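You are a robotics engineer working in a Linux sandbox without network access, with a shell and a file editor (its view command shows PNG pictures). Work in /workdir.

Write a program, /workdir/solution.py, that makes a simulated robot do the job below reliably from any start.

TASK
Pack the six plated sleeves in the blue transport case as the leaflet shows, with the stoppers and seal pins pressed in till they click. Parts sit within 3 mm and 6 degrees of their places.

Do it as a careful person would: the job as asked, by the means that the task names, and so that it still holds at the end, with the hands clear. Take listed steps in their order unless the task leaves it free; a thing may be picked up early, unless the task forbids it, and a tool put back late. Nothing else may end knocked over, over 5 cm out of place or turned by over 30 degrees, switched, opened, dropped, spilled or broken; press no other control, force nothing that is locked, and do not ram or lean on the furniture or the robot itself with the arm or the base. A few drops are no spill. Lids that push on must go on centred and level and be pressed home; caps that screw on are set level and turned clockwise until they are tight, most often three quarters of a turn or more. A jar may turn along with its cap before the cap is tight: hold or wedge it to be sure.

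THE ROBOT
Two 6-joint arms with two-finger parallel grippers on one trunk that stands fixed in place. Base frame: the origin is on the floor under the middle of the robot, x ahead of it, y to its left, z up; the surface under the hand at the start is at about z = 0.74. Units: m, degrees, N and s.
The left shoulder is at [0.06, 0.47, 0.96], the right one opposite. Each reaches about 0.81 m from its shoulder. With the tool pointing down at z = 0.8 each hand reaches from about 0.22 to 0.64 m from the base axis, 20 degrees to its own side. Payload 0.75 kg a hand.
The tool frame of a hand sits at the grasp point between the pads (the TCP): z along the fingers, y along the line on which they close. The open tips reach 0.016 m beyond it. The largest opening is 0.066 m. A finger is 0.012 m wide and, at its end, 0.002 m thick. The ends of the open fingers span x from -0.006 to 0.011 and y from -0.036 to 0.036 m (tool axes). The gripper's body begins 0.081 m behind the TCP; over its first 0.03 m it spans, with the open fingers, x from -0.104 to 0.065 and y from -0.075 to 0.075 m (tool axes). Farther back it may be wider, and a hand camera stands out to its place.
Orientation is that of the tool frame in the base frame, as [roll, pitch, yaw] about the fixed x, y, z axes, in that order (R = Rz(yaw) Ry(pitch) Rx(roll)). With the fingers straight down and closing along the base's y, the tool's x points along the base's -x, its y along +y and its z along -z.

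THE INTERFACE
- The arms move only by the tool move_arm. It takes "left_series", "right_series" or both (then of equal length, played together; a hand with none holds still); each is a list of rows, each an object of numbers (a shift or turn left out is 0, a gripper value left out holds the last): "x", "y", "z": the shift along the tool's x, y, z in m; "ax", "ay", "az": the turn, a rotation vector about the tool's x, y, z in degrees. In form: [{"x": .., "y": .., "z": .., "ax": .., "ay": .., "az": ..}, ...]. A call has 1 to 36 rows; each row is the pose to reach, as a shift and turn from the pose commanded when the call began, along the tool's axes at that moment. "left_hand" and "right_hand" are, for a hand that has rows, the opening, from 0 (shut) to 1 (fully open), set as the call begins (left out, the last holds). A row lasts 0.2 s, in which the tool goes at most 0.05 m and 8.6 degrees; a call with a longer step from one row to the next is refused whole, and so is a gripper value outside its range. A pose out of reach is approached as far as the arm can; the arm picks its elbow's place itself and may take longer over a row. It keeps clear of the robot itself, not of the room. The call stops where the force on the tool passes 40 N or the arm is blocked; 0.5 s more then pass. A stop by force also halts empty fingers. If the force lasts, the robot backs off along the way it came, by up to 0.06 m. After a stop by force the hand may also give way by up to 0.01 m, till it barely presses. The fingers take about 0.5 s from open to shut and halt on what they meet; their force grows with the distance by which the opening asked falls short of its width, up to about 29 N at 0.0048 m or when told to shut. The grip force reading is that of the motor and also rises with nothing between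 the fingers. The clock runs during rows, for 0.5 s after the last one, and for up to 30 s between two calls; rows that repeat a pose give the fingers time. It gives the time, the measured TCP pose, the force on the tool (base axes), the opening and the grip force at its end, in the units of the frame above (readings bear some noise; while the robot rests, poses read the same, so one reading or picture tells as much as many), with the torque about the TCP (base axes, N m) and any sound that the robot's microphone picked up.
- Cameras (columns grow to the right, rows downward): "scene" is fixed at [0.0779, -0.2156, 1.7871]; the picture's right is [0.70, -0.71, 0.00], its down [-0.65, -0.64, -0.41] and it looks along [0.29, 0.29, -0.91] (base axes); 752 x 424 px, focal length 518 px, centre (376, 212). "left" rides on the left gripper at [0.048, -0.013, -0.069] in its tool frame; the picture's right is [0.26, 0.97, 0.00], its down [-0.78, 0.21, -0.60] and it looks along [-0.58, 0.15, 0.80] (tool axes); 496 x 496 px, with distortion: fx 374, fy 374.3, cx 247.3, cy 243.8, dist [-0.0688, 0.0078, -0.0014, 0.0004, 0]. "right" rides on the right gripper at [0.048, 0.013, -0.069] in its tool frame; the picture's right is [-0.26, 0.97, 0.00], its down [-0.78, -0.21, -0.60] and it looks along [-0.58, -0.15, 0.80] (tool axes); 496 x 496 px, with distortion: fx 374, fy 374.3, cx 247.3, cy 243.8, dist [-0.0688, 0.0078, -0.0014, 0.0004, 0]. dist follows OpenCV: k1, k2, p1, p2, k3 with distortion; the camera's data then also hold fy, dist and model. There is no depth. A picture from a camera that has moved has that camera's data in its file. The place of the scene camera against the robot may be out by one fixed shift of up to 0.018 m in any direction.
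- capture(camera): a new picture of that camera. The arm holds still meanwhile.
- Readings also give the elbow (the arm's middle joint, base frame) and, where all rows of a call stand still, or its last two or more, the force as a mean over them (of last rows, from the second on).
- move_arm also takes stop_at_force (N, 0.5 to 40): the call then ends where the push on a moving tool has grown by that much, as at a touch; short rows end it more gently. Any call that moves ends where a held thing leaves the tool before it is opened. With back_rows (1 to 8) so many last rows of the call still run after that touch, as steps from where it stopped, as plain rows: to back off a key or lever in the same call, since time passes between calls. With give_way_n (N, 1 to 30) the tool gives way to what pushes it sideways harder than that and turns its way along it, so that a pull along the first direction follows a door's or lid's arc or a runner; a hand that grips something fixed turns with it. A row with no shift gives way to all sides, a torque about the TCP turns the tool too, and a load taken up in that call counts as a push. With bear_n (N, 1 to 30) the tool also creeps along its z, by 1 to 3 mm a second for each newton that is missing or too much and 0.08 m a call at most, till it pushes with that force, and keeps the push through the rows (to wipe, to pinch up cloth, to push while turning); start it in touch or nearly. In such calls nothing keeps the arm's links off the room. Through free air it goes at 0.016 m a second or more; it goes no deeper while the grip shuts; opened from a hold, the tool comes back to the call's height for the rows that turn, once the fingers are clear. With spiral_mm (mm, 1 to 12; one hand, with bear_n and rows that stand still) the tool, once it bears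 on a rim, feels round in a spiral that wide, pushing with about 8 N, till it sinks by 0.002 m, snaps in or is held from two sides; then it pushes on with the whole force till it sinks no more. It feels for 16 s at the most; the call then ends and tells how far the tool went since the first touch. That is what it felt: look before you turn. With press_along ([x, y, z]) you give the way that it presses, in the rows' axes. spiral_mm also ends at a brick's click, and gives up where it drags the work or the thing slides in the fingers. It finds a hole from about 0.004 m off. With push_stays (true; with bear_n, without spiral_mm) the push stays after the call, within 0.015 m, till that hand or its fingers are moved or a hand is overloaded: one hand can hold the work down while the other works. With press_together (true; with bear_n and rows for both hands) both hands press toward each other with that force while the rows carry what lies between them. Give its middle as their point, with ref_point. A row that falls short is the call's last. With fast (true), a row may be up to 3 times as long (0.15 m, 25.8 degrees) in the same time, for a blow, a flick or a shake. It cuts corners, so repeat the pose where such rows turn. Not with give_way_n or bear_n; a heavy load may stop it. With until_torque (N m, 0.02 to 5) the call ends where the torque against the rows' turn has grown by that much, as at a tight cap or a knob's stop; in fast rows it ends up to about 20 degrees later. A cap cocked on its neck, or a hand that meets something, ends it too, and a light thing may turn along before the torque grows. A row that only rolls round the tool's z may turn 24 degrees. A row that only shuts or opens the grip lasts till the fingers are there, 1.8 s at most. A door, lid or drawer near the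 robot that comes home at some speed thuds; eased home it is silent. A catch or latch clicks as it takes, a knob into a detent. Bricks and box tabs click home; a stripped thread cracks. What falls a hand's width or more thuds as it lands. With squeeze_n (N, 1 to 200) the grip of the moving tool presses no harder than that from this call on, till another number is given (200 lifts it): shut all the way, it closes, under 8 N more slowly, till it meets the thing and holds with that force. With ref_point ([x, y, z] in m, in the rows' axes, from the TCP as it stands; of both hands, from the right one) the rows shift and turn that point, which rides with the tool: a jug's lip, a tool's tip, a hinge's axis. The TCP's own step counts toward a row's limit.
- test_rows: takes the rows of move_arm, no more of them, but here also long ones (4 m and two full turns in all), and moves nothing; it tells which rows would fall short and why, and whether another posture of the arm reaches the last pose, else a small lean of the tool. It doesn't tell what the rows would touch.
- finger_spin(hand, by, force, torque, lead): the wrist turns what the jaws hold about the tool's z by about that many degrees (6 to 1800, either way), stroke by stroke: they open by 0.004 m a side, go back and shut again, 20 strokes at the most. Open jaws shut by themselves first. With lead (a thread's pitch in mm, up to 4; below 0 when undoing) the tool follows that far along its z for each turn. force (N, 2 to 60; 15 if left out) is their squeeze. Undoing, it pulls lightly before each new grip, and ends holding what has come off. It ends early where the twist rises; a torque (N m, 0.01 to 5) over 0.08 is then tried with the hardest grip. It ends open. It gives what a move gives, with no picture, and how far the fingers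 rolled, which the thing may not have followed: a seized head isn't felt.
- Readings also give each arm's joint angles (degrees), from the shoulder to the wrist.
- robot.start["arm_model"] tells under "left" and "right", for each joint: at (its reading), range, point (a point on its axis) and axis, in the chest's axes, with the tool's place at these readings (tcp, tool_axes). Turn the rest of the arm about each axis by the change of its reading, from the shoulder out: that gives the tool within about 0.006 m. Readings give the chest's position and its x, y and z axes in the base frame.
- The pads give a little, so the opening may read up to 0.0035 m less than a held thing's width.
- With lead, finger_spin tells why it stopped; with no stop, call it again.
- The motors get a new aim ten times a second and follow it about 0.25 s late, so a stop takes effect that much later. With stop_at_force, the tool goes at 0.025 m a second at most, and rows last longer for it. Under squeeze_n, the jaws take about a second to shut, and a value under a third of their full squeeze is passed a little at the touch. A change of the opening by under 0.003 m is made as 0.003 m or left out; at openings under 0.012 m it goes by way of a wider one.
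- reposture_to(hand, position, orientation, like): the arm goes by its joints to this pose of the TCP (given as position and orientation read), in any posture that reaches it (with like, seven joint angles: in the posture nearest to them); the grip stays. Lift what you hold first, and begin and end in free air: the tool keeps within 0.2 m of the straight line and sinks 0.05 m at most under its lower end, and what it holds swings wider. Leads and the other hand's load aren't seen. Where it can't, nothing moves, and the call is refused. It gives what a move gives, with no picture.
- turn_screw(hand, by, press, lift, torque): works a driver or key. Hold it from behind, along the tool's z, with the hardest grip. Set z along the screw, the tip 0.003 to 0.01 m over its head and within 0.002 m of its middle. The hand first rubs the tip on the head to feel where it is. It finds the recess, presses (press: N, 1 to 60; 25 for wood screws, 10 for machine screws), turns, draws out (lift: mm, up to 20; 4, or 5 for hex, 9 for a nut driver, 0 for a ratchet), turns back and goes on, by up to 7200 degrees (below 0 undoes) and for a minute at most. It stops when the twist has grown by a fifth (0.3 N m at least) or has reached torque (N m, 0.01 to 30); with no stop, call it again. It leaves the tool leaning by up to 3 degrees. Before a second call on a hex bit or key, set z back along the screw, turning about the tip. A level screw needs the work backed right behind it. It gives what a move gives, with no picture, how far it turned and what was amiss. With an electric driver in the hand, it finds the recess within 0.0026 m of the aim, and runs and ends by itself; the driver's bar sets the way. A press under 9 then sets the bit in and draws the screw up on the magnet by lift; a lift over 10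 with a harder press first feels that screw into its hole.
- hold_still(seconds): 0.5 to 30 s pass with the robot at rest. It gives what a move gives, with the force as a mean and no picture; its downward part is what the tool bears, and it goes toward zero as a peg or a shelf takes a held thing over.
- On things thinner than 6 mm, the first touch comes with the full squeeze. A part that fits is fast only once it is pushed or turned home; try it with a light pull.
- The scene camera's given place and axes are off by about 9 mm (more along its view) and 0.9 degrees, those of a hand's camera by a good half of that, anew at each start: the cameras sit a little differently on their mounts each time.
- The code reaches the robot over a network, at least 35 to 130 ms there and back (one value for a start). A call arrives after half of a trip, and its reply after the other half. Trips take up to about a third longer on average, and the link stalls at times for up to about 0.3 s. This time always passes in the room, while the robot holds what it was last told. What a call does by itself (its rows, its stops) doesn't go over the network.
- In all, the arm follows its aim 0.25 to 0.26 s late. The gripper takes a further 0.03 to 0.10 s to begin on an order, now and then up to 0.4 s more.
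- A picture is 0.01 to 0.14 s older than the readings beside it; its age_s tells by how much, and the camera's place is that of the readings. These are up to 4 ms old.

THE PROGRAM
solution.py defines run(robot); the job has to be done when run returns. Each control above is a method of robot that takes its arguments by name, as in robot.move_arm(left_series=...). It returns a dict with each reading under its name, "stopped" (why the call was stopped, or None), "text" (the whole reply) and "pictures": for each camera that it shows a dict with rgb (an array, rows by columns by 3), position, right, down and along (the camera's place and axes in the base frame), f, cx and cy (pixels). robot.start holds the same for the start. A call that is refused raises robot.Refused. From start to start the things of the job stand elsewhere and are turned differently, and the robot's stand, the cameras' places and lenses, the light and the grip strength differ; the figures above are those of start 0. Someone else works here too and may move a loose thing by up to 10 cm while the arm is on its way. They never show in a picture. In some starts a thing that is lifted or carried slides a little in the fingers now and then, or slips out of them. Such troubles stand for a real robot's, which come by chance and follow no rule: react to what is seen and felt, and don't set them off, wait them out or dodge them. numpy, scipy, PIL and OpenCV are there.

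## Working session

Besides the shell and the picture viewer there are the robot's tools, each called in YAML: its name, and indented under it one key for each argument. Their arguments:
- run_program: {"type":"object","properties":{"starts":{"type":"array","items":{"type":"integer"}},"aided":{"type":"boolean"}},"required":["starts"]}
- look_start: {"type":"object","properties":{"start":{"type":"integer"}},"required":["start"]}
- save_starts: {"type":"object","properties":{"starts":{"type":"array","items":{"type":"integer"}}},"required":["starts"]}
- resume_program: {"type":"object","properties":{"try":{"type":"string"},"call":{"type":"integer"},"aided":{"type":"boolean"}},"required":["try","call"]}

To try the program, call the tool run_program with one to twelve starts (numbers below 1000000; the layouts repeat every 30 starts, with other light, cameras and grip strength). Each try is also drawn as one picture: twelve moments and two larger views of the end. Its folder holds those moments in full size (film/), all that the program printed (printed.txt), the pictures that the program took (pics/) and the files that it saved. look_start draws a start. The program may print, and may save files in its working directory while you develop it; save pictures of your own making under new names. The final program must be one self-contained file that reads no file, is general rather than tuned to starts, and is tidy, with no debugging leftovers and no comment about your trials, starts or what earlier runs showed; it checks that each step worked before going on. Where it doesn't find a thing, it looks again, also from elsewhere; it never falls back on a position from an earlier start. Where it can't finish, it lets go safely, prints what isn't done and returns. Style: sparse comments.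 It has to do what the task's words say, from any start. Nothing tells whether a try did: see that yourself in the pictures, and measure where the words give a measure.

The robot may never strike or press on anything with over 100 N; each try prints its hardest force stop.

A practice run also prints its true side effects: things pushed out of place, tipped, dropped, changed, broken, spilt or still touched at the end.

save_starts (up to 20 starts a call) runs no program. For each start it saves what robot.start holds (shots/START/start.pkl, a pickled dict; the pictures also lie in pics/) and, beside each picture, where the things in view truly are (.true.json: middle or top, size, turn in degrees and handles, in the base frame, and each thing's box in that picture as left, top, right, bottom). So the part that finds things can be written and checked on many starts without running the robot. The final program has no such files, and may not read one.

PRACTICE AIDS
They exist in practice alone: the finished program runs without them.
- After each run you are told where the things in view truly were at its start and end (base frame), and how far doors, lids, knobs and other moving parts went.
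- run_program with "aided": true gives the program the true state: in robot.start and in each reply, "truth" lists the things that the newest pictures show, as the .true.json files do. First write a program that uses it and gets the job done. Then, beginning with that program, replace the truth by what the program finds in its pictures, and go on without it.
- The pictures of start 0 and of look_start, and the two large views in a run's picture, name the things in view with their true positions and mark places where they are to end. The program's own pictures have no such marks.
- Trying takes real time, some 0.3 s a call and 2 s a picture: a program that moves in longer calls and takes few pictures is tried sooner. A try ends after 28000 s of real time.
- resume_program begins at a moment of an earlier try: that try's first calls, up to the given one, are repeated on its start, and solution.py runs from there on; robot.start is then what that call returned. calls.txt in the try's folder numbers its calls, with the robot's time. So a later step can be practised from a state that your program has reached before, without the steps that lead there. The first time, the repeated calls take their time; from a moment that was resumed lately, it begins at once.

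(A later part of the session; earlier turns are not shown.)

```bash
cd /workdir && cat src/c_shapes.py src/d_vision.py
```

```text
# ---------------------------------------------------------------- shapes (given in mm)

def box(x, y, z):
    """Corners of a box; a single number is a half-width."""
    return np.array(grid(*[(-a, a) if np.isscalar(a) else a for a in (x, y, z)]), float).T


def lathe(*profile, sides=40):
    a = (np.arange(sides) + 0.5) * 2 * np.pi / sides
    return np.vstack([np.c_[r * np.cos(a), r * np.sin(a), np.full(sides, z)] for r, z in profile])


def rounded(x, y, z, radius):
    ball = lathe(*[(radius * np.cos(a), radius * np.sin(a)) for a in np.radians((-75, -45, -15, 15, 45, 75))], sides=12)
    return np.where(ball > 0, [x, y, z[1]], [-x, -y, z[0]]) + ball - radius * np.sign(ball)


def mirrored(solid, axis):
    return [solid, solid * np.where(np.arange(3) == axis, -1, 1)]


class Shape:
    """Convex solids: those that show the shape's colour, and plain ones that only hide and collide."""

    def __init__(self, name, colour, solids, plain=(), weight=0):
        self.name, self.colour, self.weight = name, colour, weight
        self.solids, self.plain = [s * MM for s in solids], [s * MM for s in plain]
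        self.planes = [np.unique(ConvexHull(s).equations.round(6), axis=0) for s in self.solids + self.plain]
        self.corners = np.vstack(self.solids + self.plain)
        self.centre = (self.corners.min(0) + self.corners.max(0)) / 2
        self.radius = norm(self.corners - self.centre, axis=1).max()
        self.rests, self.falls = [], []


class Part:
    """A thing at a place: on its own in the base frame, or packed and then in the frame of its holder."""

    def __init__(self, shape, place, holder=None):
        self.shape, self.place, self.holder = shape, place, holder
        self.patches, self.failures, self.merit = None, 0, 0

    @property
    def pose(self):
        return self.holder.pose @ self.place if self.holder else self.place

    @pose.setter
    def pose(self, where):
        self.place = inv(self.holder.pose) @ where if self.holder else where

    @property
    def centre(self):
        return apply(self.pose, self.shape.centre)

    @property
    def fallen(self):
        return all(abs(lean_of(self.pose) - lean_of(rest)) > 30 for rest in self.shape.rests[:1])


def finger_solids(width):
    blade = np.vstack([box((-1.4, 8.8), (0, 1.7), (16,)), box((-21.3, 20.7), (5.7, 26.2), (-40.5,))])
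    knuckle = lathe((9.5, 7), (9.5, 26), sides=20)[:, [0, 2, 1]] + [19.5, 0, -51]
    root = box((-26, 22), (6.5, 27), (-62, -41))
    return [s for solid in (blade, knuckle, root) for s in mirrored(solid * MM + [0, width * 0.505, 0], 1)]


CASE = Shape('case', 'blue', [
    box(68.7, 46.2, (0, 3)),
    *mirrored(np.vstack([box((66, 69), 44.6, (0, 34.8)), box((66, 67.15), 44.5, (40,))]), 0),
    *mirrored(np.vstack([box(66.9, (43.5, 46.4), (0, 34.8)), box(66.9, (43.5, 44.5), (40,))]), 1),
    *mirrored(box((66, 68.7), 46.2, (0, 20)), 0),
    *mirrored(box((68, 73), 46.45, (16.7, 19.7)), 0), *mirrored(box(69, (46, 50.6), (16.7, 19.7)), 1),
    *mirrored(box((68, 109), 11.6, (0, 20)), 0)], weight=2)
LONG = Shape('long divider', 'white', [
    *mirrored(np.vstack([box((24.5, 65.5), 1.5, (0, 31)), box((26.4, 65.5), 1.5, (34,))]), 0),
    np.vstack([box(20.5, 1.5, (0, 31)), box(18.6, 1.5, (34,))]), box(65.5, 1.5, (0, 17))])
SHORT = Shape('short divider', 'white', [
    *mirrored(np.vstack([box((2, 43), 1.5, (3, 34)), box((3.9, 43), 1.5, (0,))]), 0), box(43, 1.5, (17, 34))])
SLEEVE = Shape('sleeve', 'gold', [lathe((16.3, 0), (17.05, 0.7), (17.05, 57.4), (16.4, 58))], weight=1.4)
BORE = Shape('bore', 'dark', [lathe((11, 56.9), (11, 57))])
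STOPPER = Shape('stopper', 'green', [lathe((9.7, 0), (10.3, 2), (10.3, 10.5)), lathe((15.05, 10.5), (15.05, 11.6)),
                                     lathe((6.7, 11.6), (6.7, 25.3), (6, 26))])
HOOD = Shape('hood', 'blue', [rounded(35, 8, (64, 88), 3), *mirrored(box((73, 109.3), 11.6, (0, 3.7)), 0),
                              *mirrored(box((73, 75), 11.6, (0, 18)), 0)], [box(73.2, 50.3, (0, 64.5))], weight=1.6)
CLOSED = Shape('case', 'blue', [s / MM for s in CASE.solids] + [s / MM + [0, 0, 20] for s in HOOD.solids], [HOOD.plain[0] / MM + [0, 0, 20]])
PIN = Shape('seal pin', 'red', [lathe((8.95, 15), (8.95, 31.4), (7, 33.1), sides=12), lathe((2.2, 0), (3.9, 1.8), (3.9, 15))])
RACK = Shape('rack', 'brown', [box(75.1, 50.1, (0, 18))])
BLOCK = Shape('pin block', 'brown', [box(40, 15, (0, 20))])
LEAFLET = Shape('leaflet', 'white', [np.vstack([box((0, 130), 210, (0,)), box((115, 130), 210, (265,))])])

DIVIDERS = LONG, SHORT
SMALL = SLEEVE, STOPPER, PIN
ORDER = LONG, SHORT, SLEEVE, STOPPER, HOOD, PIN


def resting(shape, *turns, yaws=(0,)):
    """Poses in which a shape stands on z = 0."""
    return [turn('z', yaw) @ shift(z=-apply(T, shape.corners)[:, 2].min()) @ T for T in turns for yaw in yaws]


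UPRIGHT, ON_SIDE, UPSIDE_DOWN = turn('y', (0, 90, 180))
for kind in (CASE, CLOSED, HOOD, RACK, BLOCK):
    kind.rests = resting(kind, UPRIGHT, yaws=range(0, 180, 10))
SLEEVE.rests, SLEEVE.falls = resting(SLEEVE, UPRIGHT), resting(SLEEVE, ON_SIDE, yaws=range(0, 360, 20))
STOPPER.rests, STOPPER.falls = resting(STOPPER, UPRIGHT), resting(STOPPER, *turn('y', (62, 121.4)), yaws=range(0, 360, 30))
PIN.rests, PIN.falls = resting(PIN, ON_SIDE, yaws=range(0, 360, 20)), resting(PIN, UPSIDE_DOWN)


# ---------------------------------------------------------------- pictures

COLOURS = {
    'blue': lambda u, v, light: (v - 0.5 * u - np.clip(0.4 + 0.6 * light, 0.53, 0.66)) / 0.15,
    'green': lambda u, v, light: np.minimum(-u - 0.36, 0.35 - v) / 0.15,
    'red': lambda u, v, light: (u - 0.45) / 0.15,
    'gold': lambda u, v, light: np.minimum(-v - 1.6 * u - 0.13, u + 0.3) / 0.08,
    'brown': lambda u, v, light: np.min([u - 0.055, 0.4 - u, (v + 1.6 * u + 0.1) / 2], 0) / 0.035,
    'wood': lambda u, v, light: np.minimum(0.16 - np.hypot(u, v), (light - 0.55) / 2) / 0.05,
    'black': lambda u, v, light: (0.6 - light) / 0.1,
    'dark': lambda u, v, light: (0.33 - light) / 0.1,
    'white': lambda u, v, light: np.min([v - 0.11, 0.66 - v + 0.5 * u, 0.05 - u, (light - 0.42) / 2], 0) / 0.07,
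}
BORDER = 14


def sample(image, uv):
    uv = uv.astype(np.float32)
    return cv2.remap(image, uv[..., 0], uv[..., 1], cv2.INTER_LINEAR)


def chroma(rgb):
    logs = np.log(np.maximum(rgb, 0) + 4)
    return logs[..., 0] - logs[..., 1], logs[..., 2] - logs[..., 1]


def wood_colour(image):
    """Chroma and brightness of the table top in a picture that shows much of it."""
    pixels = image[::3, ::3].reshape(-1, 3)
    pixels = pixels[pixels.max(1) > 60]
    uv = np.array(chroma(pixels)).T
    counts, us, vs = np.histogram2d(*uv.T, (18, 22), [[-0.02, 0.34], [-0.58, -0.14]])
    i, j = np.unravel_index(cv2.GaussianBlur(counts, (0, 0), 1).argmax(), counts.shape)
    near = norm(uv - [us[i] + 0.01, vs[j] + 0.01], axis=1) < 0.06
    return np.r_[np.median(uv[near], 0), np.median(pixels[near, 1])] if near.sum() > 1500 else None


class View:
    """An undistorted picture of a hand camera."""

    def __init__(self, arm, picture, of_fingers=False):
        self.arm, self.q = arm, arm.q
        self.focal = np.array([picture['f'], picture['fy']])
        self.middle = np.array([picture['cx'], picture['cy']]) + BORDER
        K = np.array([[picture['f'], 0, picture['cx']], [0, picture['fy'], picture['cy']], [0, 0, 1]])
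        rows, columns = picture['rgb'].shape[:2]
        mx, my = cv2.initUndistortRectifyMap(K, np.array(picture['dist'], float), None, K + np.outer([BORDER, BORDER, 0], [0, 0, 1]),
                                             (columns + 2 * BORDER, rows + 2 * BORDER), cv2.CV_32FC1)
        self.image = cv2.GaussianBlur(cv2.remap(picture['rgb'], mx, my, cv2.INTER_CUBIC).astype(np.float32), (0, 0), 0.7)
        self.free = ((mx > 1) & (my > 1) & (mx < columns - 2) & (my < rows - 2)).astype(np.float32)
        if not of_fingers:
            self.free[cv2.dilate(self.paint(finger_solids(arm.width), inv(arm.mount)), np.ones((9, 9))) > 0] = 0
        wood = wood_colour(self.image)
        if wood is not None:
            arm.woods.append(wood)
        self.update()

    def update(self):
        self.pose = self.arm.tool(self.q) @ self.arm.mount
        self.from_world = inv(self.pose)

    def pixels(self, C):
        return C[..., :2] / np.maximum(C[..., 2:], 1e-3) * self.focal + self.middle

    def ground(self, uv, z):
        ray = self.pose[:3, :3] @ np.r_[(uv - self.middle) / self.focal, 1]
        return self.pose[:3, 3] + ray * (z - self.pose[2, 3]) / min(ray[2], -0.05)

    def paint(self, solids, T, scale=1):
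        mask = np.zeros(self.free[::scale, ::scale].shape, np.uint8)
        for solid in solids:
            uv = np.clip(self.pixels(apply(T, solid)) / scale, -2e4, 2e4)
            cv2.fillConvexPoly(mask, cv2.convexHull(np.round(uv * 16).astype(np.int32)), 1, shift=4)
        return mask

    def score(self, colour, rgb):
        """From -1 to 1: how surely these pixels have that colour."""
        wood = np.median(self.arm.woods, 0)
        u, v = chroma(rgb)
        return np.clip(COLOURS[colour](u - wood[0], v - wood[1], rgb[..., 1] / wood[2]), -1, 1)

    def contour(self, shape, T, step=4):
        """Points of the shape on its outline, and the outline's normals in the picture."""
        hulls, points, normals, owners = [], [], [], []
        for solid in shape.solids:
            C = apply(T, solid)
            if C[:, 2].min() < 0.008:
                continue
            uv = self.pixels(C)
            i = cv2.convexHull(uv.astype(np.float32), returnPoints=False)[:, 0]
            j = np.roll(i, -1)
            length = norm(uv[j] - uv[i], axis=1) + 1e-9
            n = (uv[j] - uv[i])[:, ::-1] * [1, -1] / length[:, None]
            n *= np.sign((n * (uv[i] - uv[i].mean(0))).sum())
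            run = np.r_[0, np.cumsum(length)]
            t = np.arange(step / 2, run[-1], step)
            e = np.searchsorted(run, t) - 1
            a = (t - run[e]) / length[e]
            a = a * C[i[e], 2] / (a * C[i[e], 2] + (1 - a) * C[j[e], 2])
            points.append(solid[i[e]] + (solid[j[e]] - solid[i[e]]) * a[:, None])
            normals.append(n[e])
            owners.append(np.full(len(e), len(hulls)))
            hulls.append((n, (n * uv[i]).sum(1)))
        if not hulls:
            return np.zeros((0, 3)), np.zeros((0, 2))
        X, N, owner = map(np.concatenate, (points, normals, owners))
        uv = self.pixels(apply(T, X))
        keep = self.shows(uv)
        X, N, owner, outside = X[keep], N[keep], owner[keep], (uv + 2 * N)[keep]
        keep = np.ones(len(X), bool)
        for k, (n, d) in enumerate(hulls):
            keep &= (owner == k) | ((outside @ n.T - d).max(1) > 0)
        return X[keep], N[keep]

    def shows(self, uv):
        i = np.clip(np.round(uv), 0, np.array(self.free.shape[::-1]) - 1).astype(int)
        return self.free[i[..., 1], i[..., 0]] * (i > 0).all(-1) > 0

    def covered(self, part):
        solids = [s for s in part.shape.solids + part.shape.plain if apply(self.from_world @ part.pose, s)[:, 2].max() > 0.02]
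        return cv2.dilate(self.paint(solids, self.from_world @ part.pose, 2), np.ones((5, 5))) > 0

    def guess(self, shape, rest, uv, area, signed):
        """Slides a resting pose over a patch: how well it matches, and where."""
        middle = apply(rest, shape.solids[0].mean(0))
        at = self.ground(uv, TABLE + middle[2])
        if not in_area(at):
            return None
        for _ in range(2):
            mask = self.paint(shape.solids, self.from_world @ shift(*(at - middle)) @ rest, 2)
            if not 0.15 < area / max(mask.sum(), 1) < 5:
                return None
            template = 2.0 * mask - cv2.dilate(mask, np.ones((7, 7)))
            x, y, w, h = cv2.boundingRect((template != 0).astype(np.uint8))
            r = int(0.45 * max(w, h))
            window = np.pad(signed, r)[y:y + h + 2 * r, x:x + w + 2 * r]
            match = cv2.matchTemplate(window, template[y:y + h, x:x + w].astype(np.float32), cv2.TM_CCORR)
            uv = uv + 2 * (np.array(np.unravel_index(match.argmax(), match.shape))[::-1] - r)
            at = self.ground(uv, TABLE + middle[2])
        return (match.max(), shift(*(at - middle)) @ rest) if in_area(at) else None

    def edges(self, shape, where, others, reach):
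        """Outline points with a colour edge nearby: points, normals, edge places and the number sought."""
        T = self.from_world @ where
        X, N = self.contour(shape, T)
        eye, P = self.pose[:3, 3], apply(where, X)
        keep = ~hidden(apply(inv(where), eye), X, shape.planes[len(shape.solids):], -0.0006)
        lone = keep.copy()
        for other in others:
            in_line = blocks(other, eye, eye + (P - eye) * 3, 0.0012)
            if in_line.any():
                keep &= ~(in_line if other.shape.colour == shape.colour else blocks(other, eye, P, 0.0012))
                lone &= ~in_line | (other.shape.colour == 'blue')
        X, N, lone = X[keep], N[keep], lone[keep]
        if len(X) < 4:
            return X[:0], N[:0], np.zeros(0), 0
        uv, t = self.pixels(apply(T, X)), np.arange(-reach - 4, reach + 5)
        at = uv[:, None] + N[:, None] * t[:, None]
        rgb = sum(sample(self.image, at + k * N[:, None, ::-1] * [1, -1]) for k in (-1.2, 0, 1.2)) / 3
        windows = np.lib.stride_tricks.sliding_window_view
        free = windows(sample(self.free, at) > 0.99, 8, 1).all(2)
        steps = windows(self.score(shape.colour, rgb), 8, 1) @ np.repeat([1., -1.], 4) * free
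        if shape.colour in ('gold', 'white', 'red'):
            against_case = windows(self.score('blue', rgb), 8, 1) @ np.repeat([-1., 1.], 4) * free
            steps = np.maximum(steps, against_case * lone[:, None])
        k, row = np.argmax(steps - 0.06 * abs(t[3:-4] + 0.5), 1), np.arange(len(X))
        good = steps[row, k] > 4.2
        run = rgb[row[:, None], k[:, None] + np.arange(8)]
        inner, outer = run[:, :2].mean(1), run[:, -2:].mean(1)
        d = inner - outer - 0.7 * (inner - outer).mean(1, keepdims=True)
        share = ((run - outer[:, None]) * d[:, None]).sum(2) / (((inner - outer) * d).sum(1)[:, None] + 1e-6)
        edge = (N * uv).sum(1) + t[k] + np.clip(share, -0.3, 1.3).sum(1) - 0.5
        return X[good], N[good], edge[good], int((good | free[:, reach]).sum())


def in_area(point):
    return 0.2 < point[0] < 0.85 and abs(point[1]) < 0.68


def hidden(eye, ends, solids, margin):
    """Which lines of sight pass through any of the solids, given by their planes."""
    out = np.zeros(len(ends), bool)
    for planes in solids:
        a = planes[:, :3] @ eye + planes[:, 3] - margin
        b = ends @ planes[:, :3].T + planes[:, 3] - margin
        t = a / np.where(a == b, 1e-12, a - b)
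        enter = np.where(a > 0, np.where(b < 0, t, 2), 0).max(1)
        out |= enter < np.where((b > 0) & (a <= 0), t, 1).min(1)
    return out


def blocks(part, eye, ends, margin):
    rays, towards = ends - eye, part.centre - eye
    t = np.clip(rays @ towards / (rays * rays).sum(1), 0, 1)
    near = norm(rays * t[:, None] - towards, axis=1) < part.shape.radius + margin
    if near.any():
        back = inv(part.pose)
        near[near] = hidden(apply(back, eye), apply(back, ends[near]), part.shape.planes, margin)
    return near


class Fit:
    """Pose of a shape whose outline matches the views; doubt is the prior's covariance in the given frame."""

    def __init__(self, shape, where, views, others, frame, doubt, reaches=(16, 8, 4, 3), view_doubt=spread(0.3, 0.1)):
        x, local, prior = np.zeros(6), inv(frame) @ where, np.linalg.inv(doubt)
        for reach in reaches:
            found = [view.edges(shape, frame @ twist(x) @ local, others, reach) for view in views]
            sigma = max(reach / 4, 0.6)
            for _ in range(4):
                H, g, misses, moved = prior.copy(), prior @ x, [], twist(x) @ local
                for view, (X, N, edge, _) in zip(views, found):
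                    T, P = view.from_world @ frame, apply(moved, X)
                    C = apply(T, P)
                    miss, pull = (N * view.pixels(C)).sum(1) - edge, N * view.focal
                    slope = np.c_[pull, -(pull * C[:, :2]).sum(1) / C[:, 2]] / C[:, 2:] @ T[:3, :3]
                    J = np.c_[slope, np.cross(P, slope)]
                    weighted = J.T * 0.2 / (sigma ** 2 + miss ** 2)
                    soften = np.linalg.inv(np.eye(6) + weighted @ J @ view_doubt)
                    H, g = H + soften @ weighted @ J, g + soften @ weighted @ miss
                    misses.append(miss)
                x = untwist(twist(-np.linalg.solve(H, g)) @ twist(x))
        self.pose, self.change, self.doubt = frame @ twist(x) @ local, x, np.linalg.inv(H)
        self.information = H - prior
        self.sought = sum(f[3] for f in found)
        self.hits = int((abs(np.concatenate(misses)) < 1.3).sum())
        self.share, self.merit = self.hits / max(self.sought, 1), self.hits - 0.5 * self.sought
        self.absent = self.sought > 24 and self.share < (0.25 if shape in (SLEEVE, CLOSED) else 0.35)


def search(shape, views, known, verify):
    """Yields fits for patches of the shape's colour that no known part explains."""
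    for view in views:
        signed = (view.score(shape.colour, view.image) * view.free)[::2, ::2].astype(np.float32)
        for part in known:
            signed[view.covered(part)] = 0
        patches = cv2.morphologyEx((signed > 0.3).astype(np.uint8), cv2.MORPH_OPEN, np.ones((2, 2)))
        _, labels, stats, middles = cv2.connectedComponentsWithStats(patches)
        for k in 1 + np.argsort(-stats[1:, 4])[:12]:
            if stats[k, 4] < 12 or signed[labels == k].mean() < 0.3:
                continue
            guesses = []
            for rests in (shape.rests, shape.falls):
                tried = [view.guess(shape, rest, 2 * middles[k], stats[k, 4], signed) for rest in rests]
                guesses += sorted(filter(None, tried), key=lambda guess: -guess[0])[:4]
            fits = [verify(view, where) for score, where in guesses if score > 0.8 * max(guess[0] for guess in guesses)]
            if any(fits):
                best = max((fit for fit in fits if fit), key=lambda fit: fit.merit)
                signed[view.covered(Part(shape, best.pose))] = 0
                yield best


def wrong_way_up(sleeve, views, others):
    """Whether the cross holes and the groove, which lie by the castellated end, show in the sleeve's lower half."""
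    angle, z = grid(np.arange(0, 360, 5), np.arange(4, 54.5, 0.5) * MM)
    outward = apply(turn('z', angle), [1, 0, 0])
    points, marks, count = apply(sleeve.pose, outward * 0.017 + np.outer(z, [0, 0, 1])), np.zeros(101), 1
    for view in views:
        rays, uv = view.pose[:3, 3] - points, view.pixels(apply(view.from_world, points))
        seen = view.shows(uv) & ((outward @ sleeve.pose[:3, :3].T * rays).sum(1) > 0.45 * norm(rays, axis=1))
        for other in others:
            seen &= ~blocks(other, view.pose[:3, 3], points, 0.002)
        lines = np.log(sample(view.image[..., 1], uv.reshape(72, -1, 2)).clip(4))[seen.reshape(72, -1).all(1)]
        marks += np.clip(np.median(lines, 1, keepdims=True) - lines - 0.15, 0, 0.6).sum(0) if len(lines) else 0
        count += len(lines)
    dbg('   ends', marks[4:40].sum() / count, marks[-40:-4].sum() / count, count)
    return marks[4:40].sum() > marks[-40:-4].sum()


GROUND = np.stack(np.meshgrid(np.arange(0.1, 0.898, 0.004), np.arange(-0.7, 0.698, 0.004), [TABLE], indexing='ij'), -1)[:, :, 0]


def from_above(views, colour, excused=()):
    """Mean score of a colour over the plane of the table; what the excused parts cover counts faintly in its favour."""
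    total, count = 0, 0.01
    for view in views:
        uv = np.clip(view.pixels(apply(view.from_world, GROUND)), 0, 999)
        score, weight = view.score(colour, sample(view.image, uv)), 1.0 * view.shows(uv)
        if excused:
            covered = sample(np.any([view.covered(part) for part in excused], 0).astype(np.float32), uv / 2) > 0
            score[covered], weight[covered] = 1, 0.1 * weight[covered]
        total, count = total + weight * score, count + weight
    return (total / count).astype(np.float32)


# ---------------------------------------------------------------- calibration

CALIBRATION_DOUBT = np.r_[0.8, 0.8, 0.8, 2.5, 2.5, 2.5, [0.0012] * 3, 0.004, 0.009, 0.004, [0.002] * 3, [0.003] * 3, [0.3] * 3]


def calibrate(arms, sightings, place):
    """Fits both arms' errors and the case's place (x, y, yaw) to sightings of it; gives the place and the misses."""
    def misses(z):
        out = [z[:42] / np.tile(CALIBRATION_DOUBT, 2)]
        for arm, x in zip(arms, z[:42].reshape(2, -1)):
            arm.calibrate(x)
            mine = [s[1:] for s in sightings if s[0] is arm]
            if mine:
                q, seen, weight = map(np.array, zip(*mine))
                error = untwist(inv(arm.tool(q) @ arm.mount @ seen) @ on_table(*z[42:]))
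                error = (weight @ error[..., None])[..., 0]
                out.append((error / (1 + (error ** 2).sum(1, keepdims=True) / 25) ** 0.25).ravel())
        return np.concatenate(out)

    scale = np.r_[CALIBRATION_DOUBT, CALIBRATION_DOUBT, 0.01, 0.01, 2]
    start = np.r_[arms[0].calibration, arms[1].calibration, place]
    best = least_squares(lambda z: misses(z * scale), start / scale, method='lm', xtol=1e-5, ftol=1e-5).x * scale
    return best[42:], norm(misses(best)[42:].reshape(-1, 6), axis=1)


def sighting(view, fit):
    soft = fit.information @ np.linalg.inv(np.eye(6) + spread(0.25, 0.12) @ fit.information)
    values, vectors = np.linalg.eigh((soft + soft.T) / 2)
    return view.arm, view.q, view.from_world @ fit.pose, np.sqrt(np.maximum(values, 0))[:, None] * vectors.T


def find_mount(arm, views):
    """Fits the camera's place on the hand to the outline of the fingers."""
    doubt = spread((6, 6, 10), 0.5)
    for k, (view, width) in enumerate(views + views):
        fingers = Shape('fingers', 'black', [s / MM for s in finger_solids(width)[:4]])
        fit = Fit(fingers, view.pose @ inv(arm.mount), [view], [], view.pose, doubt,
                  (48, 24, 12, 6, 3) if k == 0 else (12, 6, 3), spread(0.15, 0.03))
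        if fit.hits > 60:
            arm.mount, doubt = inv(fit.pose) @ view.pose, fit.doubt
    return doubt[0, 0] < MM ** 2
```

```bash
cd /workdir && cat src/e_space.py src/f_scene.py
```

```text
# ---------------------------------------------------------------- free space

MARGINS = np.array([1.5, 4, 8, 15]) * MM
CELL, ORIGIN, CELLS = 0.0015, np.array([0.0, -0.8]), (660, 1070)


def wire(solid, step):
    """Points along the edges of a solid with eight corners, ordered as box gives them."""
    pairs = [(i, i | bit) for i in range(8) for bit in (1, 2, 4) if not i & bit]
    return np.vstack([np.linspace(solid[i], solid[j], int(norm(solid[i] - solid[j]) / step) + 2) for i, j in pairs])


BLADE = wire(np.vstack([box((-1.6, 9), (0, 1.9), (16,)), box((-22, 21), (5.7, 26.2), (-41,))]), 4.5) * MM
KNUCKLE = wire(box((-27, 31), (6, 28), (-62, -43)), 15) * MM
BODY = np.vstack([wire(box((-37, 41), 77, (-98, -68)), 20), wire(box((41, 66), 25, (-100, -70)), 25),
                  wire(box((-120, -37), 26, (-150, -92)), 28), wire(box(28, 28, (-230, -100)), 45)]) * MM


def hand_points(width):
    finger = np.vstack([BLADE, KNUCKLE]) + [0, width / 2, 0]
    return np.vstack(mirrored(finger, 1)), BODY


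@functools.cache
def skin(shape, step=0.008):
    """Points that outline a shape closely enough for collision and sight tests."""
    points = []
    for solid in shape.solids + shape.plain:
        low, high = solid.min(0), solid.max(0)
        inside = np.array(grid(*[np.linspace(a, b, int((b - a) / 0.02) + 3)[1:-1] for a, b in zip(low[:2], high)], low[2:3])).T
        points += [wire(solid, step) if len(solid) == 8 else solid, inside]
    points = np.vstack(points)
    return points[np.unique(np.round(points / step * 1.5), axis=0, return_index=True)[1]]


class Terrain:
    """Height maps of the parts, grown by each of the margins, and a map of where things may be set down."""

    def __init__(self, parts, top=None):
        self.top = top
        self.maps = np.full((len(MARGINS),) + CELLS, TABLE + 0.0012, np.float32)
        for part in parts:
            if part.patches is None or not np.array_equal(part.patches[0], part.pose):
                part.patches = part.pose.copy(), list(self.patches(part))
            for window, heights in part.patches[1]:
                self.maps[window] = np.maximum(self.maps[window], heights)

    @staticmethod
    def patches(part):
        for solid, planes in zip(part.shape.solids + part.shape.plain, part.shape.planes):
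            corners, planes = apply(part.pose, solid), planes @ inv(part.pose)
            low, high = (np.clip((c[:2] - ORIGIN) / CELL, 0, CELLS).astype(int)
                         for c in (corners.min(0) - 0.022, corners.max(0) + 0.022))
            x, y = (ORIGIN[k] + CELL * np.arange(low[k], high[k], dtype=np.float32) for k in (0, 1))
            top = np.zeros((len(MARGINS), len(x), len(y)), np.float32) + corners[:, 2].max() + MARGINS[:, None, None]
            bottom = np.zeros_like(top)
            for a, b, c, d in planes:
                z = (MARGINS[:, None, None] - a * x[:, None] - b * y - d) / (c if abs(c) > 1e-4 else 1e-4)
                top, bottom = (np.minimum(top, z), bottom) if c > -1e-4 else (top, np.maximum(bottom, z))
            yield np.s_[:, low[0]:high[0], low[1]:high[1]], np.where(top > bottom, top, 0)

    def room(self, poses, points):
        """For each pose, how many of the margins its points keep."""
        rooms, points = np.zeros(len(poses), int), np.c_[points, np.ones(len(points))].T.astype(np.float32)
        for k in range(0, len(poses), 200):
            x, y, z = (shift(*-ORIGIN) @ poses[k:k + 200])[:, :3].astype(np.float32).swapaxes(0, 1) @ points
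            i, j = (np.clip(c / CELL + 0.5, 0, n - 1).astype(int) for c, n in zip((x, y), CELLS))
            rooms[k:k + 200] = (z > self.maps.reshape(len(MARGINS), -1).take(i * CELLS[1] + j, 1)).all(-1).sum(0)
        return rooms

    def bears(self, poses, points):
        cells = np.round((apply(poses, points) - GROUND[0, 0])[..., :2] / 0.004).astype(int)
        i, j = np.moveaxis(np.clip(cells, 0, np.array(self.top.shape) - 1), -1, 0)
        return self.top[i, j].all(-1)

    def hand_room(self, poses, width):
        fingers, body = hand_points(width)
        room = self.room(poses, body)
        room = np.where(room > 2, room, 0)
        room[room > 0] = np.minimum(room[room > 0], self.room(poses[room > 0], fingers))
        return room


# ---------------------------------------------------------------- knowing the table

ON_TABLE = spread((10, 10, 0.6), (0.25, 0.25, 15))
IN_RACK = spread((3, 3, 0.5), (1.5, 1.5, 1))
UNSEEN = Part(Shape('anything', None, [box((100, 990), 790, (0, 110)), box((670, 990), 790, (0, 280))]), on_table(0, 0))
STAND = Part(Shape('stand', None, [box((0, 205), 790, (0, 92)), *mirrored(box((0, 140), (300, 640), (0, 125)), 1),
                                   *mirrored(box((0, 125), (405, 535), (0, 260)), 1)]), on_table(0, 0))
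WANTED = {HOOD: 1, RACK: 1, BLOCK: 1, SLEEVE: 6, STOPPER: 6, PIN: 2, LONG: 1, SHORT: 2}


class Scene:
    """Where things are, and how to move the hands among them."""

    def __init__(self, robot):
        self.robot = robot
        self.arms = [Arm(robot, 'left'), Arm(robot, 'right')]
        self.parts, self.case, self.top = [UNSEEN], None, None
        self.sightings = []

    def all(self, shape):
        return [part for part in self.parts if part.shape is shape]

    def packed(self, shape):
        return [part for part in self.all(shape) if part.holder]

    def loose(self, shape):
        return [part for part in self.all(shape) if not part.holder]

    def held(self):
        return [arm.load for arm in self.arms if arm.load]

    def others(self, *parts):
        return [part for part in self.parts if part not in parts and part is not UNSEEN]

    def terrain(self, *without):
        gone = [*without, *self.held()]
        return Terrain([STAND] + [part for part in self.parts if part not in gone and part.holder not in gone], self.top)

    def route(self, arm, T, terrain):
        """Joint angles up, across and down to a pose, no higher than is needed."""
        here = arm.tool()
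        points = np.vstack(hand_points(arm.width) + ((apply(arm.grasp, skin(arm.load.shape)),) if arm.load else ()))
        for lift in (0, 0.01, 0.02, 0.035, 0.05, 0.07, 0.1, 0.13, 0.17, 0.22, 0.28):
            top = max(here[2, 3], T[2, 3]) + lift
            up, down = (arm.climb(P, np.linspace(0, top - P[2, 3], int((top - P[2, 3] + 0.014) / 0.015) + 1)) for P in (here, T))
            up, down = (folded(path, min(max(up[-1, 2], down[-1, 2]), STRETCHED)) for path in (up, down))
            span = max(abs(down[-1] - up[-1]) / [3, 3, 4, 6, 6, 7])
            across = up[-1] + np.outer(ease(int(span) + 1), down[-1] - up[-1])
            swept = arm.tool(np.linspace(up[-1], down[-1], 3 * int(span) + 2))
            safe = norm((T - here)[:2, 3]) < 0.09 or apply(swept, points)[..., 2].min() > TABLE + 0.066
            if safe and terrain.room(swept, points).min() == len(MARGINS):
                break
        return [*up[1:], *across, *down[-2::-1]]

    def travel(self, arm, T, width=None):
        for other in self.arms:
            if other is not arm and not other.parked:
                self.park(other)
        arm.parked = False
        for _ in range(3):
            if arm.follow(self.route(arm, T, self.terrain()), learn=arm.in_step, width=width):
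                return arm.in_step or arm.sync()
        raise Trouble(f'the {arm.side} arm is blocked')

    def park(self, arm):
        T = shift(*arm.shoulder[:2], 1.0) @ turn('z', -5 * arm.sign) @ shift(0.25) @ aim(0, 0)
        if arm.follow(self.route(arm, T, self.terrain()), learn=arm.in_step) and not arm.in_step:
            arm.sync()
        arm.parked = True

    def see(self, arm, of_fingers=False):
        view = View(arm, self.robot.capture(camera=arm.side)['pictures'][arm.side], of_fingers)
        if arm.load:
            arm.load.pose = arm.tool(view.q) @ arm.grasp
        return view

    def vantages(self, arm, part, turns, distances, width, where=None):
        """Reachable, free tool poses that show a part: poses, shares in sight and distances."""
        points = apply(part.pose if where is None else where, skin(part.shape))
        points = points[::len(points) // 60 + 1]
        k, d, up, side = grid(range(len(turns)), distances, (-0.05, -0.25, -0.42), (-0.2, 0, 0.2))
        ray = np.c_[side, up, np.ones(len(up))]
        aimed = apply(arm.mount, ray / norm(ray, axis=1, keepdims=True) * d[:, None])
        T = shift(*points.mean(0)) @ pose(turns[k, :3, :3]) @ shift(*-aimed.T)
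        q = arm.joints(T)
        keep = (arm.slack(q) > 4) & (q[:, 4] > 17) & (arm.headroom(T) > 0)
        keep[keep] = self.terrain().hand_room(T[keep], width) == len(MARGINS)
        if arm.load and keep.any():
            keep[keep] = self.terrain().room(T[keep], apply(arm.grasp, skin(arm.load.shape))) == len(MARGINS)
        T, d = T[keep], d[keep]
        local = apply(inv(T), points).reshape(-1, 3)
        C = apply(inv(arm.mount), local)
        shown = (abs(C[:, :2]).max(1) < 0.62 * C[:, 2])
        screens = [Part(Shape('fingers', 'black', [s / MM for s in finger_solids(width)]), np.eye(4))]
        for screen in screens + ([Part(arm.load.shape, arm.grasp)] if arm.load else []):
            shown[shown] = ~blocks(screen, arm.mount[:3, 3], local[shown], 0.001)
        shown = shown.reshape(len(T), len(points))
        best = np.argsort(d - shown.mean(1))[:max(40, len(turns))]
        for i in best:
            for other in self.others(part, arm.load):
                if other.holder is not part:
                    shown[i] &= ~blocks(other, apply(T[i] @ arm.mount, np.zeros(3)), points, 0)
        return T[best], shown[best].mean(1), d[best]

    def facing(self, arm, point):
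        return np.degrees(np.arctan2(*(point - arm.shoulder)[1::-1]))

    def tour(self, arm, part, count, distances):
        """Views of a part from postures that differ as much as they can."""
        azimuth, tilt, lean, roll = grid((-30, 0, 30), (-15, 0, 15, 30, 45), (-10, 10), (-80, -40, 0, 40, 80, 130, -130))
        turns = aim(self.facing(arm, part.centre) + azimuth, tilt) @ turn('x', lean) @ turn('z', roll)
        T, shares, _ = self.vantages(arm, part, turns, distances, arm.width)
        T = T[shares >= 0.8 * shares.max(initial=0)]
        q, chosen = arm.joints(T) * [3, 2, 1.5, 1, 1.5, 0.8], [0]
        for _ in range(min(count, len(T)) - 1):
            chosen.append(norm(q[:, None] - q[chosen], axis=2).min(1).argmax())
        for i in sorted(chosen[:len(T)], key=lambda i: q[i, 5]):
            self.travel(arm, T[i])
            yield self.see(arm)

    def overview(self, swing=0):
        views = []
        for arm in self.arms:
            for azimuth, r in ((10, 0.25), (-20, 0.25), (-48, 0.25), (-72, 0.3), (-55, 0.47), (-30, 0.45), (-5, 0.45)):
                T = shift(*arm.shoulder[:2], 1.0) @ turn('z', arm.sign * azimuth + swing / 3) @ shift(r) @ aim(swing, 0)
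                self.travel(arm, T, None if arm.load else OPENING)
                views.append(self.see(arm))
        return views

    def learn_hands(self):
        for arm in self.arms:
            self.park(arm)
        for arm in self.arms:
            views = []
            for azimuth, width in ((-20, OPENING), (-5, 0.03), (10, 0.008), (-40, 0.045), (-60, OPENING)):
                self.travel(arm, shift(*arm.shoulder[:2], 0.95) @ turn('z', arm.sign * azimuth) @ shift(0.28) @ aim(0, -10), width)
                views.append((self.see(arm, of_fingers=True), arm.width))
            if not arm.woods or not find_mount(arm, views):
                raise Trouble(f'the {arm.side} camera shows no table or no fingers')

    def sight_case(self, view, rough=False):
        """Adds a sighting of the case, if the view gives a good one."""
        where = self.case.pose
        if rough:
            signed = (view.score('blue', view.image) * view.free)[::2, ::2].astype(np.float32)
            uv = view.pixels(apply(view.from_world @ where, CASE.solids[0].mean(0)))
            guess = view.guess(CASE, pose(where[:3, :3]), uv, view.paint(CASE.solids, view.from_world @ where, 2).sum(), signed)
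            where = guess[1] if guess else where
        fit = Fit(CASE, where, [view], [], where, spread(15, 4), (20, 10, 5, 3, 3), spread(0, 0))
        if fit.hits > 70 and fit.share > 0.7:
            self.sightings.append(sighting(view, fit))
            return fit

    def recalibrate(self, views):
        place, misses = calibrate(self.arms, self.sightings, [*self.case.pose[:2, 3], yaw_of(self.case.pose)])
        self.case.pose = on_table(*place)
        for view in views:
            view.update()
        return misses

    def learn_arms(self, views):
        """Calibrates the arms on the case; tells whether all sightings agree, as they do if it stood still."""
        def verify(view, where):
            fit = Fit(CASE, where, [view], [], where, spread((20, 20, 12), (3, 3, 10)), (20, 10, 5, 3))
            return fit if fit.hits > 90 and fit.share > 0.7 and abs(fit.pose[2, 3] - TABLE) < 0.04 else None

        found = next(search(CASE, views, [], verify), None)
        if found is None:
            return False
        self.case, self.sightings = Part(CASE, on_table(*found.pose[:2, 3], yaw_of(found.pose))), []
        for arm in self.arms[::-1]:
            for view in self.tour(arm, self.case, 12, (0.24, 0.28, 0.33)):
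                if self.sight_case(view, rough=True) and len(self.sightings) % 4 == 0:
                    self.recalibrate([])
            if sum(s[0] is arm for s in self.sightings) < 5:
                return False
        self.recalibrate(views)
        for view in views:
            self.sight_case(view)
        return np.percentile(self.recalibrate(views), 90) < 6

    def find_leaflet(self, views):
        (x, y, _), white, best = GROUND[100:].reshape(-1, 3).T, from_above(views, 'white')[100:], (0,)
        for yaw in range(-30, 31):
            u, v, _ = apply(turn('z', -yaw), np.c_[np.array(grid(range(-40, 41), range(-62, 63))).T * 4, np.zeros(81 * 125)]).T
            template = np.where((0 < u) & (abs(v) < 210), 1, -1) * (abs(u) < 24) * (abs(v) < 245)
            match = cv2.filter2D(white, -1, template.reshape(81, 125).astype(np.float32), borderType=cv2.BORDER_CONSTANT)[:75]
            best = max(best, (match.max(), x[match.argmax()], y[match.argmax()], yaw))
        return [Part(LEAFLET, on_table(*best[1:]))] if best[0] > 500 else []

    def find_top(self, views):
        """Maps the table top, less a rim along its edges and round unknown things."""
        bare = cv2.medianBlur((from_above(views, 'wood', self.others()) > 0.8).astype(np.uint8), 9)
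        self.top = cv2.distanceTransform(bare, cv2.DIST_L2, 3) * 0.004 > 0.026

    def settled_fit(self, shape, where, views, others, doubt=ON_TABLE):
        centre = apply(where, shape.centre)
        views = [v for v in views if norm(v.pose[:3, 3] - centre) < 0.6 and
                 v.shows(v.pixels(apply(v.from_world @ where, shape.corners))).any()]
        views = sorted(views, key=lambda v: norm(v.pose[:3, 3] - centre))[:6]
        return Fit(shape, where, views, others, shift(*centre), doubt) if views else None

    def discover(self, shape, views):
        """Adds the parts of a shape that are still missing and that the views show on the table."""
        known, found = self.others(), []

        def rivals(where):
            return [part for part in found if norm(part.centre - apply(where, shape.centre)) < 0.022]

        def verify(_, where):
            fit = self.settled_fit(shape, where, views, known + [part for part in found if part not in rivals(where)])
            return fit if fit and fit.hits >= 16 and fit.share > 0.55 else None

        for fit in search(shape, views, known, verify):
            part, beaten = Part(shape, fit.pose), rivals(fit.pose)
            part.merit = fit.merit
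            if all(rival.merit < part.merit for rival in beaten) and all(norm(part.centre - old.centre) > 0.015 for old in self.all(shape)):
                found = [other for other in found if other not in beaten] + [part]
        for part in sorted(found, key=lambda part: -part.merit)[:self.lacking(shape)]:
            if shape is SLEEVE and part.fallen and wrong_way_up(part, views, known + [other for other in found if other is not part]):
                part.pose = part.pose @ shift(*2 * shape.centre) @ UPSIDE_DOWN
            self.parts.append(part)

    def find_dividers(self, views):
        """Dividers are too thin to be searched for; they are tried in the slots of the rack."""
        for rack in self.all(RACK):
            options = []
            for yaw in (0, 180):
                options.append([])
                for shape, slots in ((LONG, (0.035,)), (SHORT, (0, -0.035))):
                    places = [rack.pose @ turn('z', yaw) @ shift(0, y, 0.008) for y in slots]
                    fits = [self.settled_fit(shape, where, views, self.others(), IN_RACK) for where in places
                            if all(norm((part.pose - where)[:2, 3]) > 0.02 for part in self.loose(shape))]
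                    fits = sorted((fit for fit in fits if fit and fit.hits > 15 and fit.share > 0.3), key=lambda fit: -fit.merit)
                    options[-1] += [(shape, fit) for fit in fits[:self.lacking(shape)]]
            best = max(options, key=lambda fits: sum(fit.hits - 0.3 * fit.sought for _, fit in fits))
            dbg('   dividers', [[(f.hits, f.sought) for _, f in o] for o in options])
            self.parts += [Part(shape, fit.pose) for shape, fit in best]

    def lacking(self, shape):
        return WANTED[shape] - len(self.all(shape))

    def take_stock(self, views):
        """Looks for whatever is missing; tells whether all is there."""
        for shape in WANTED:
            if self.lacking(shape) and shape not in DIVIDERS:
                self.discover(shape, views)
        if any(map(self.lacking, DIVIDERS)):
            self.find_dividers(views)
        return not any(map(self.lacking, WANTED))

    def survey(self):
        self.learn_hands()
        for swing in (0, 30, -30, 0):
            views = self.overview(swing)
            if self.learn_arms(views):
                break
            dbg('TROUBLE calibration')
        else:
            raise Trouble('the cameras do not make out the case')
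        self.parts += [self.case] + self.find_leaflet(views)
        for swing in (30, -30):
            if self.take_stock(views):
                break
            views += self.overview(swing)
        else:
            self.take_stock(views)
        self.parts.remove(UNSEEN)
        self.find_top(views)
```

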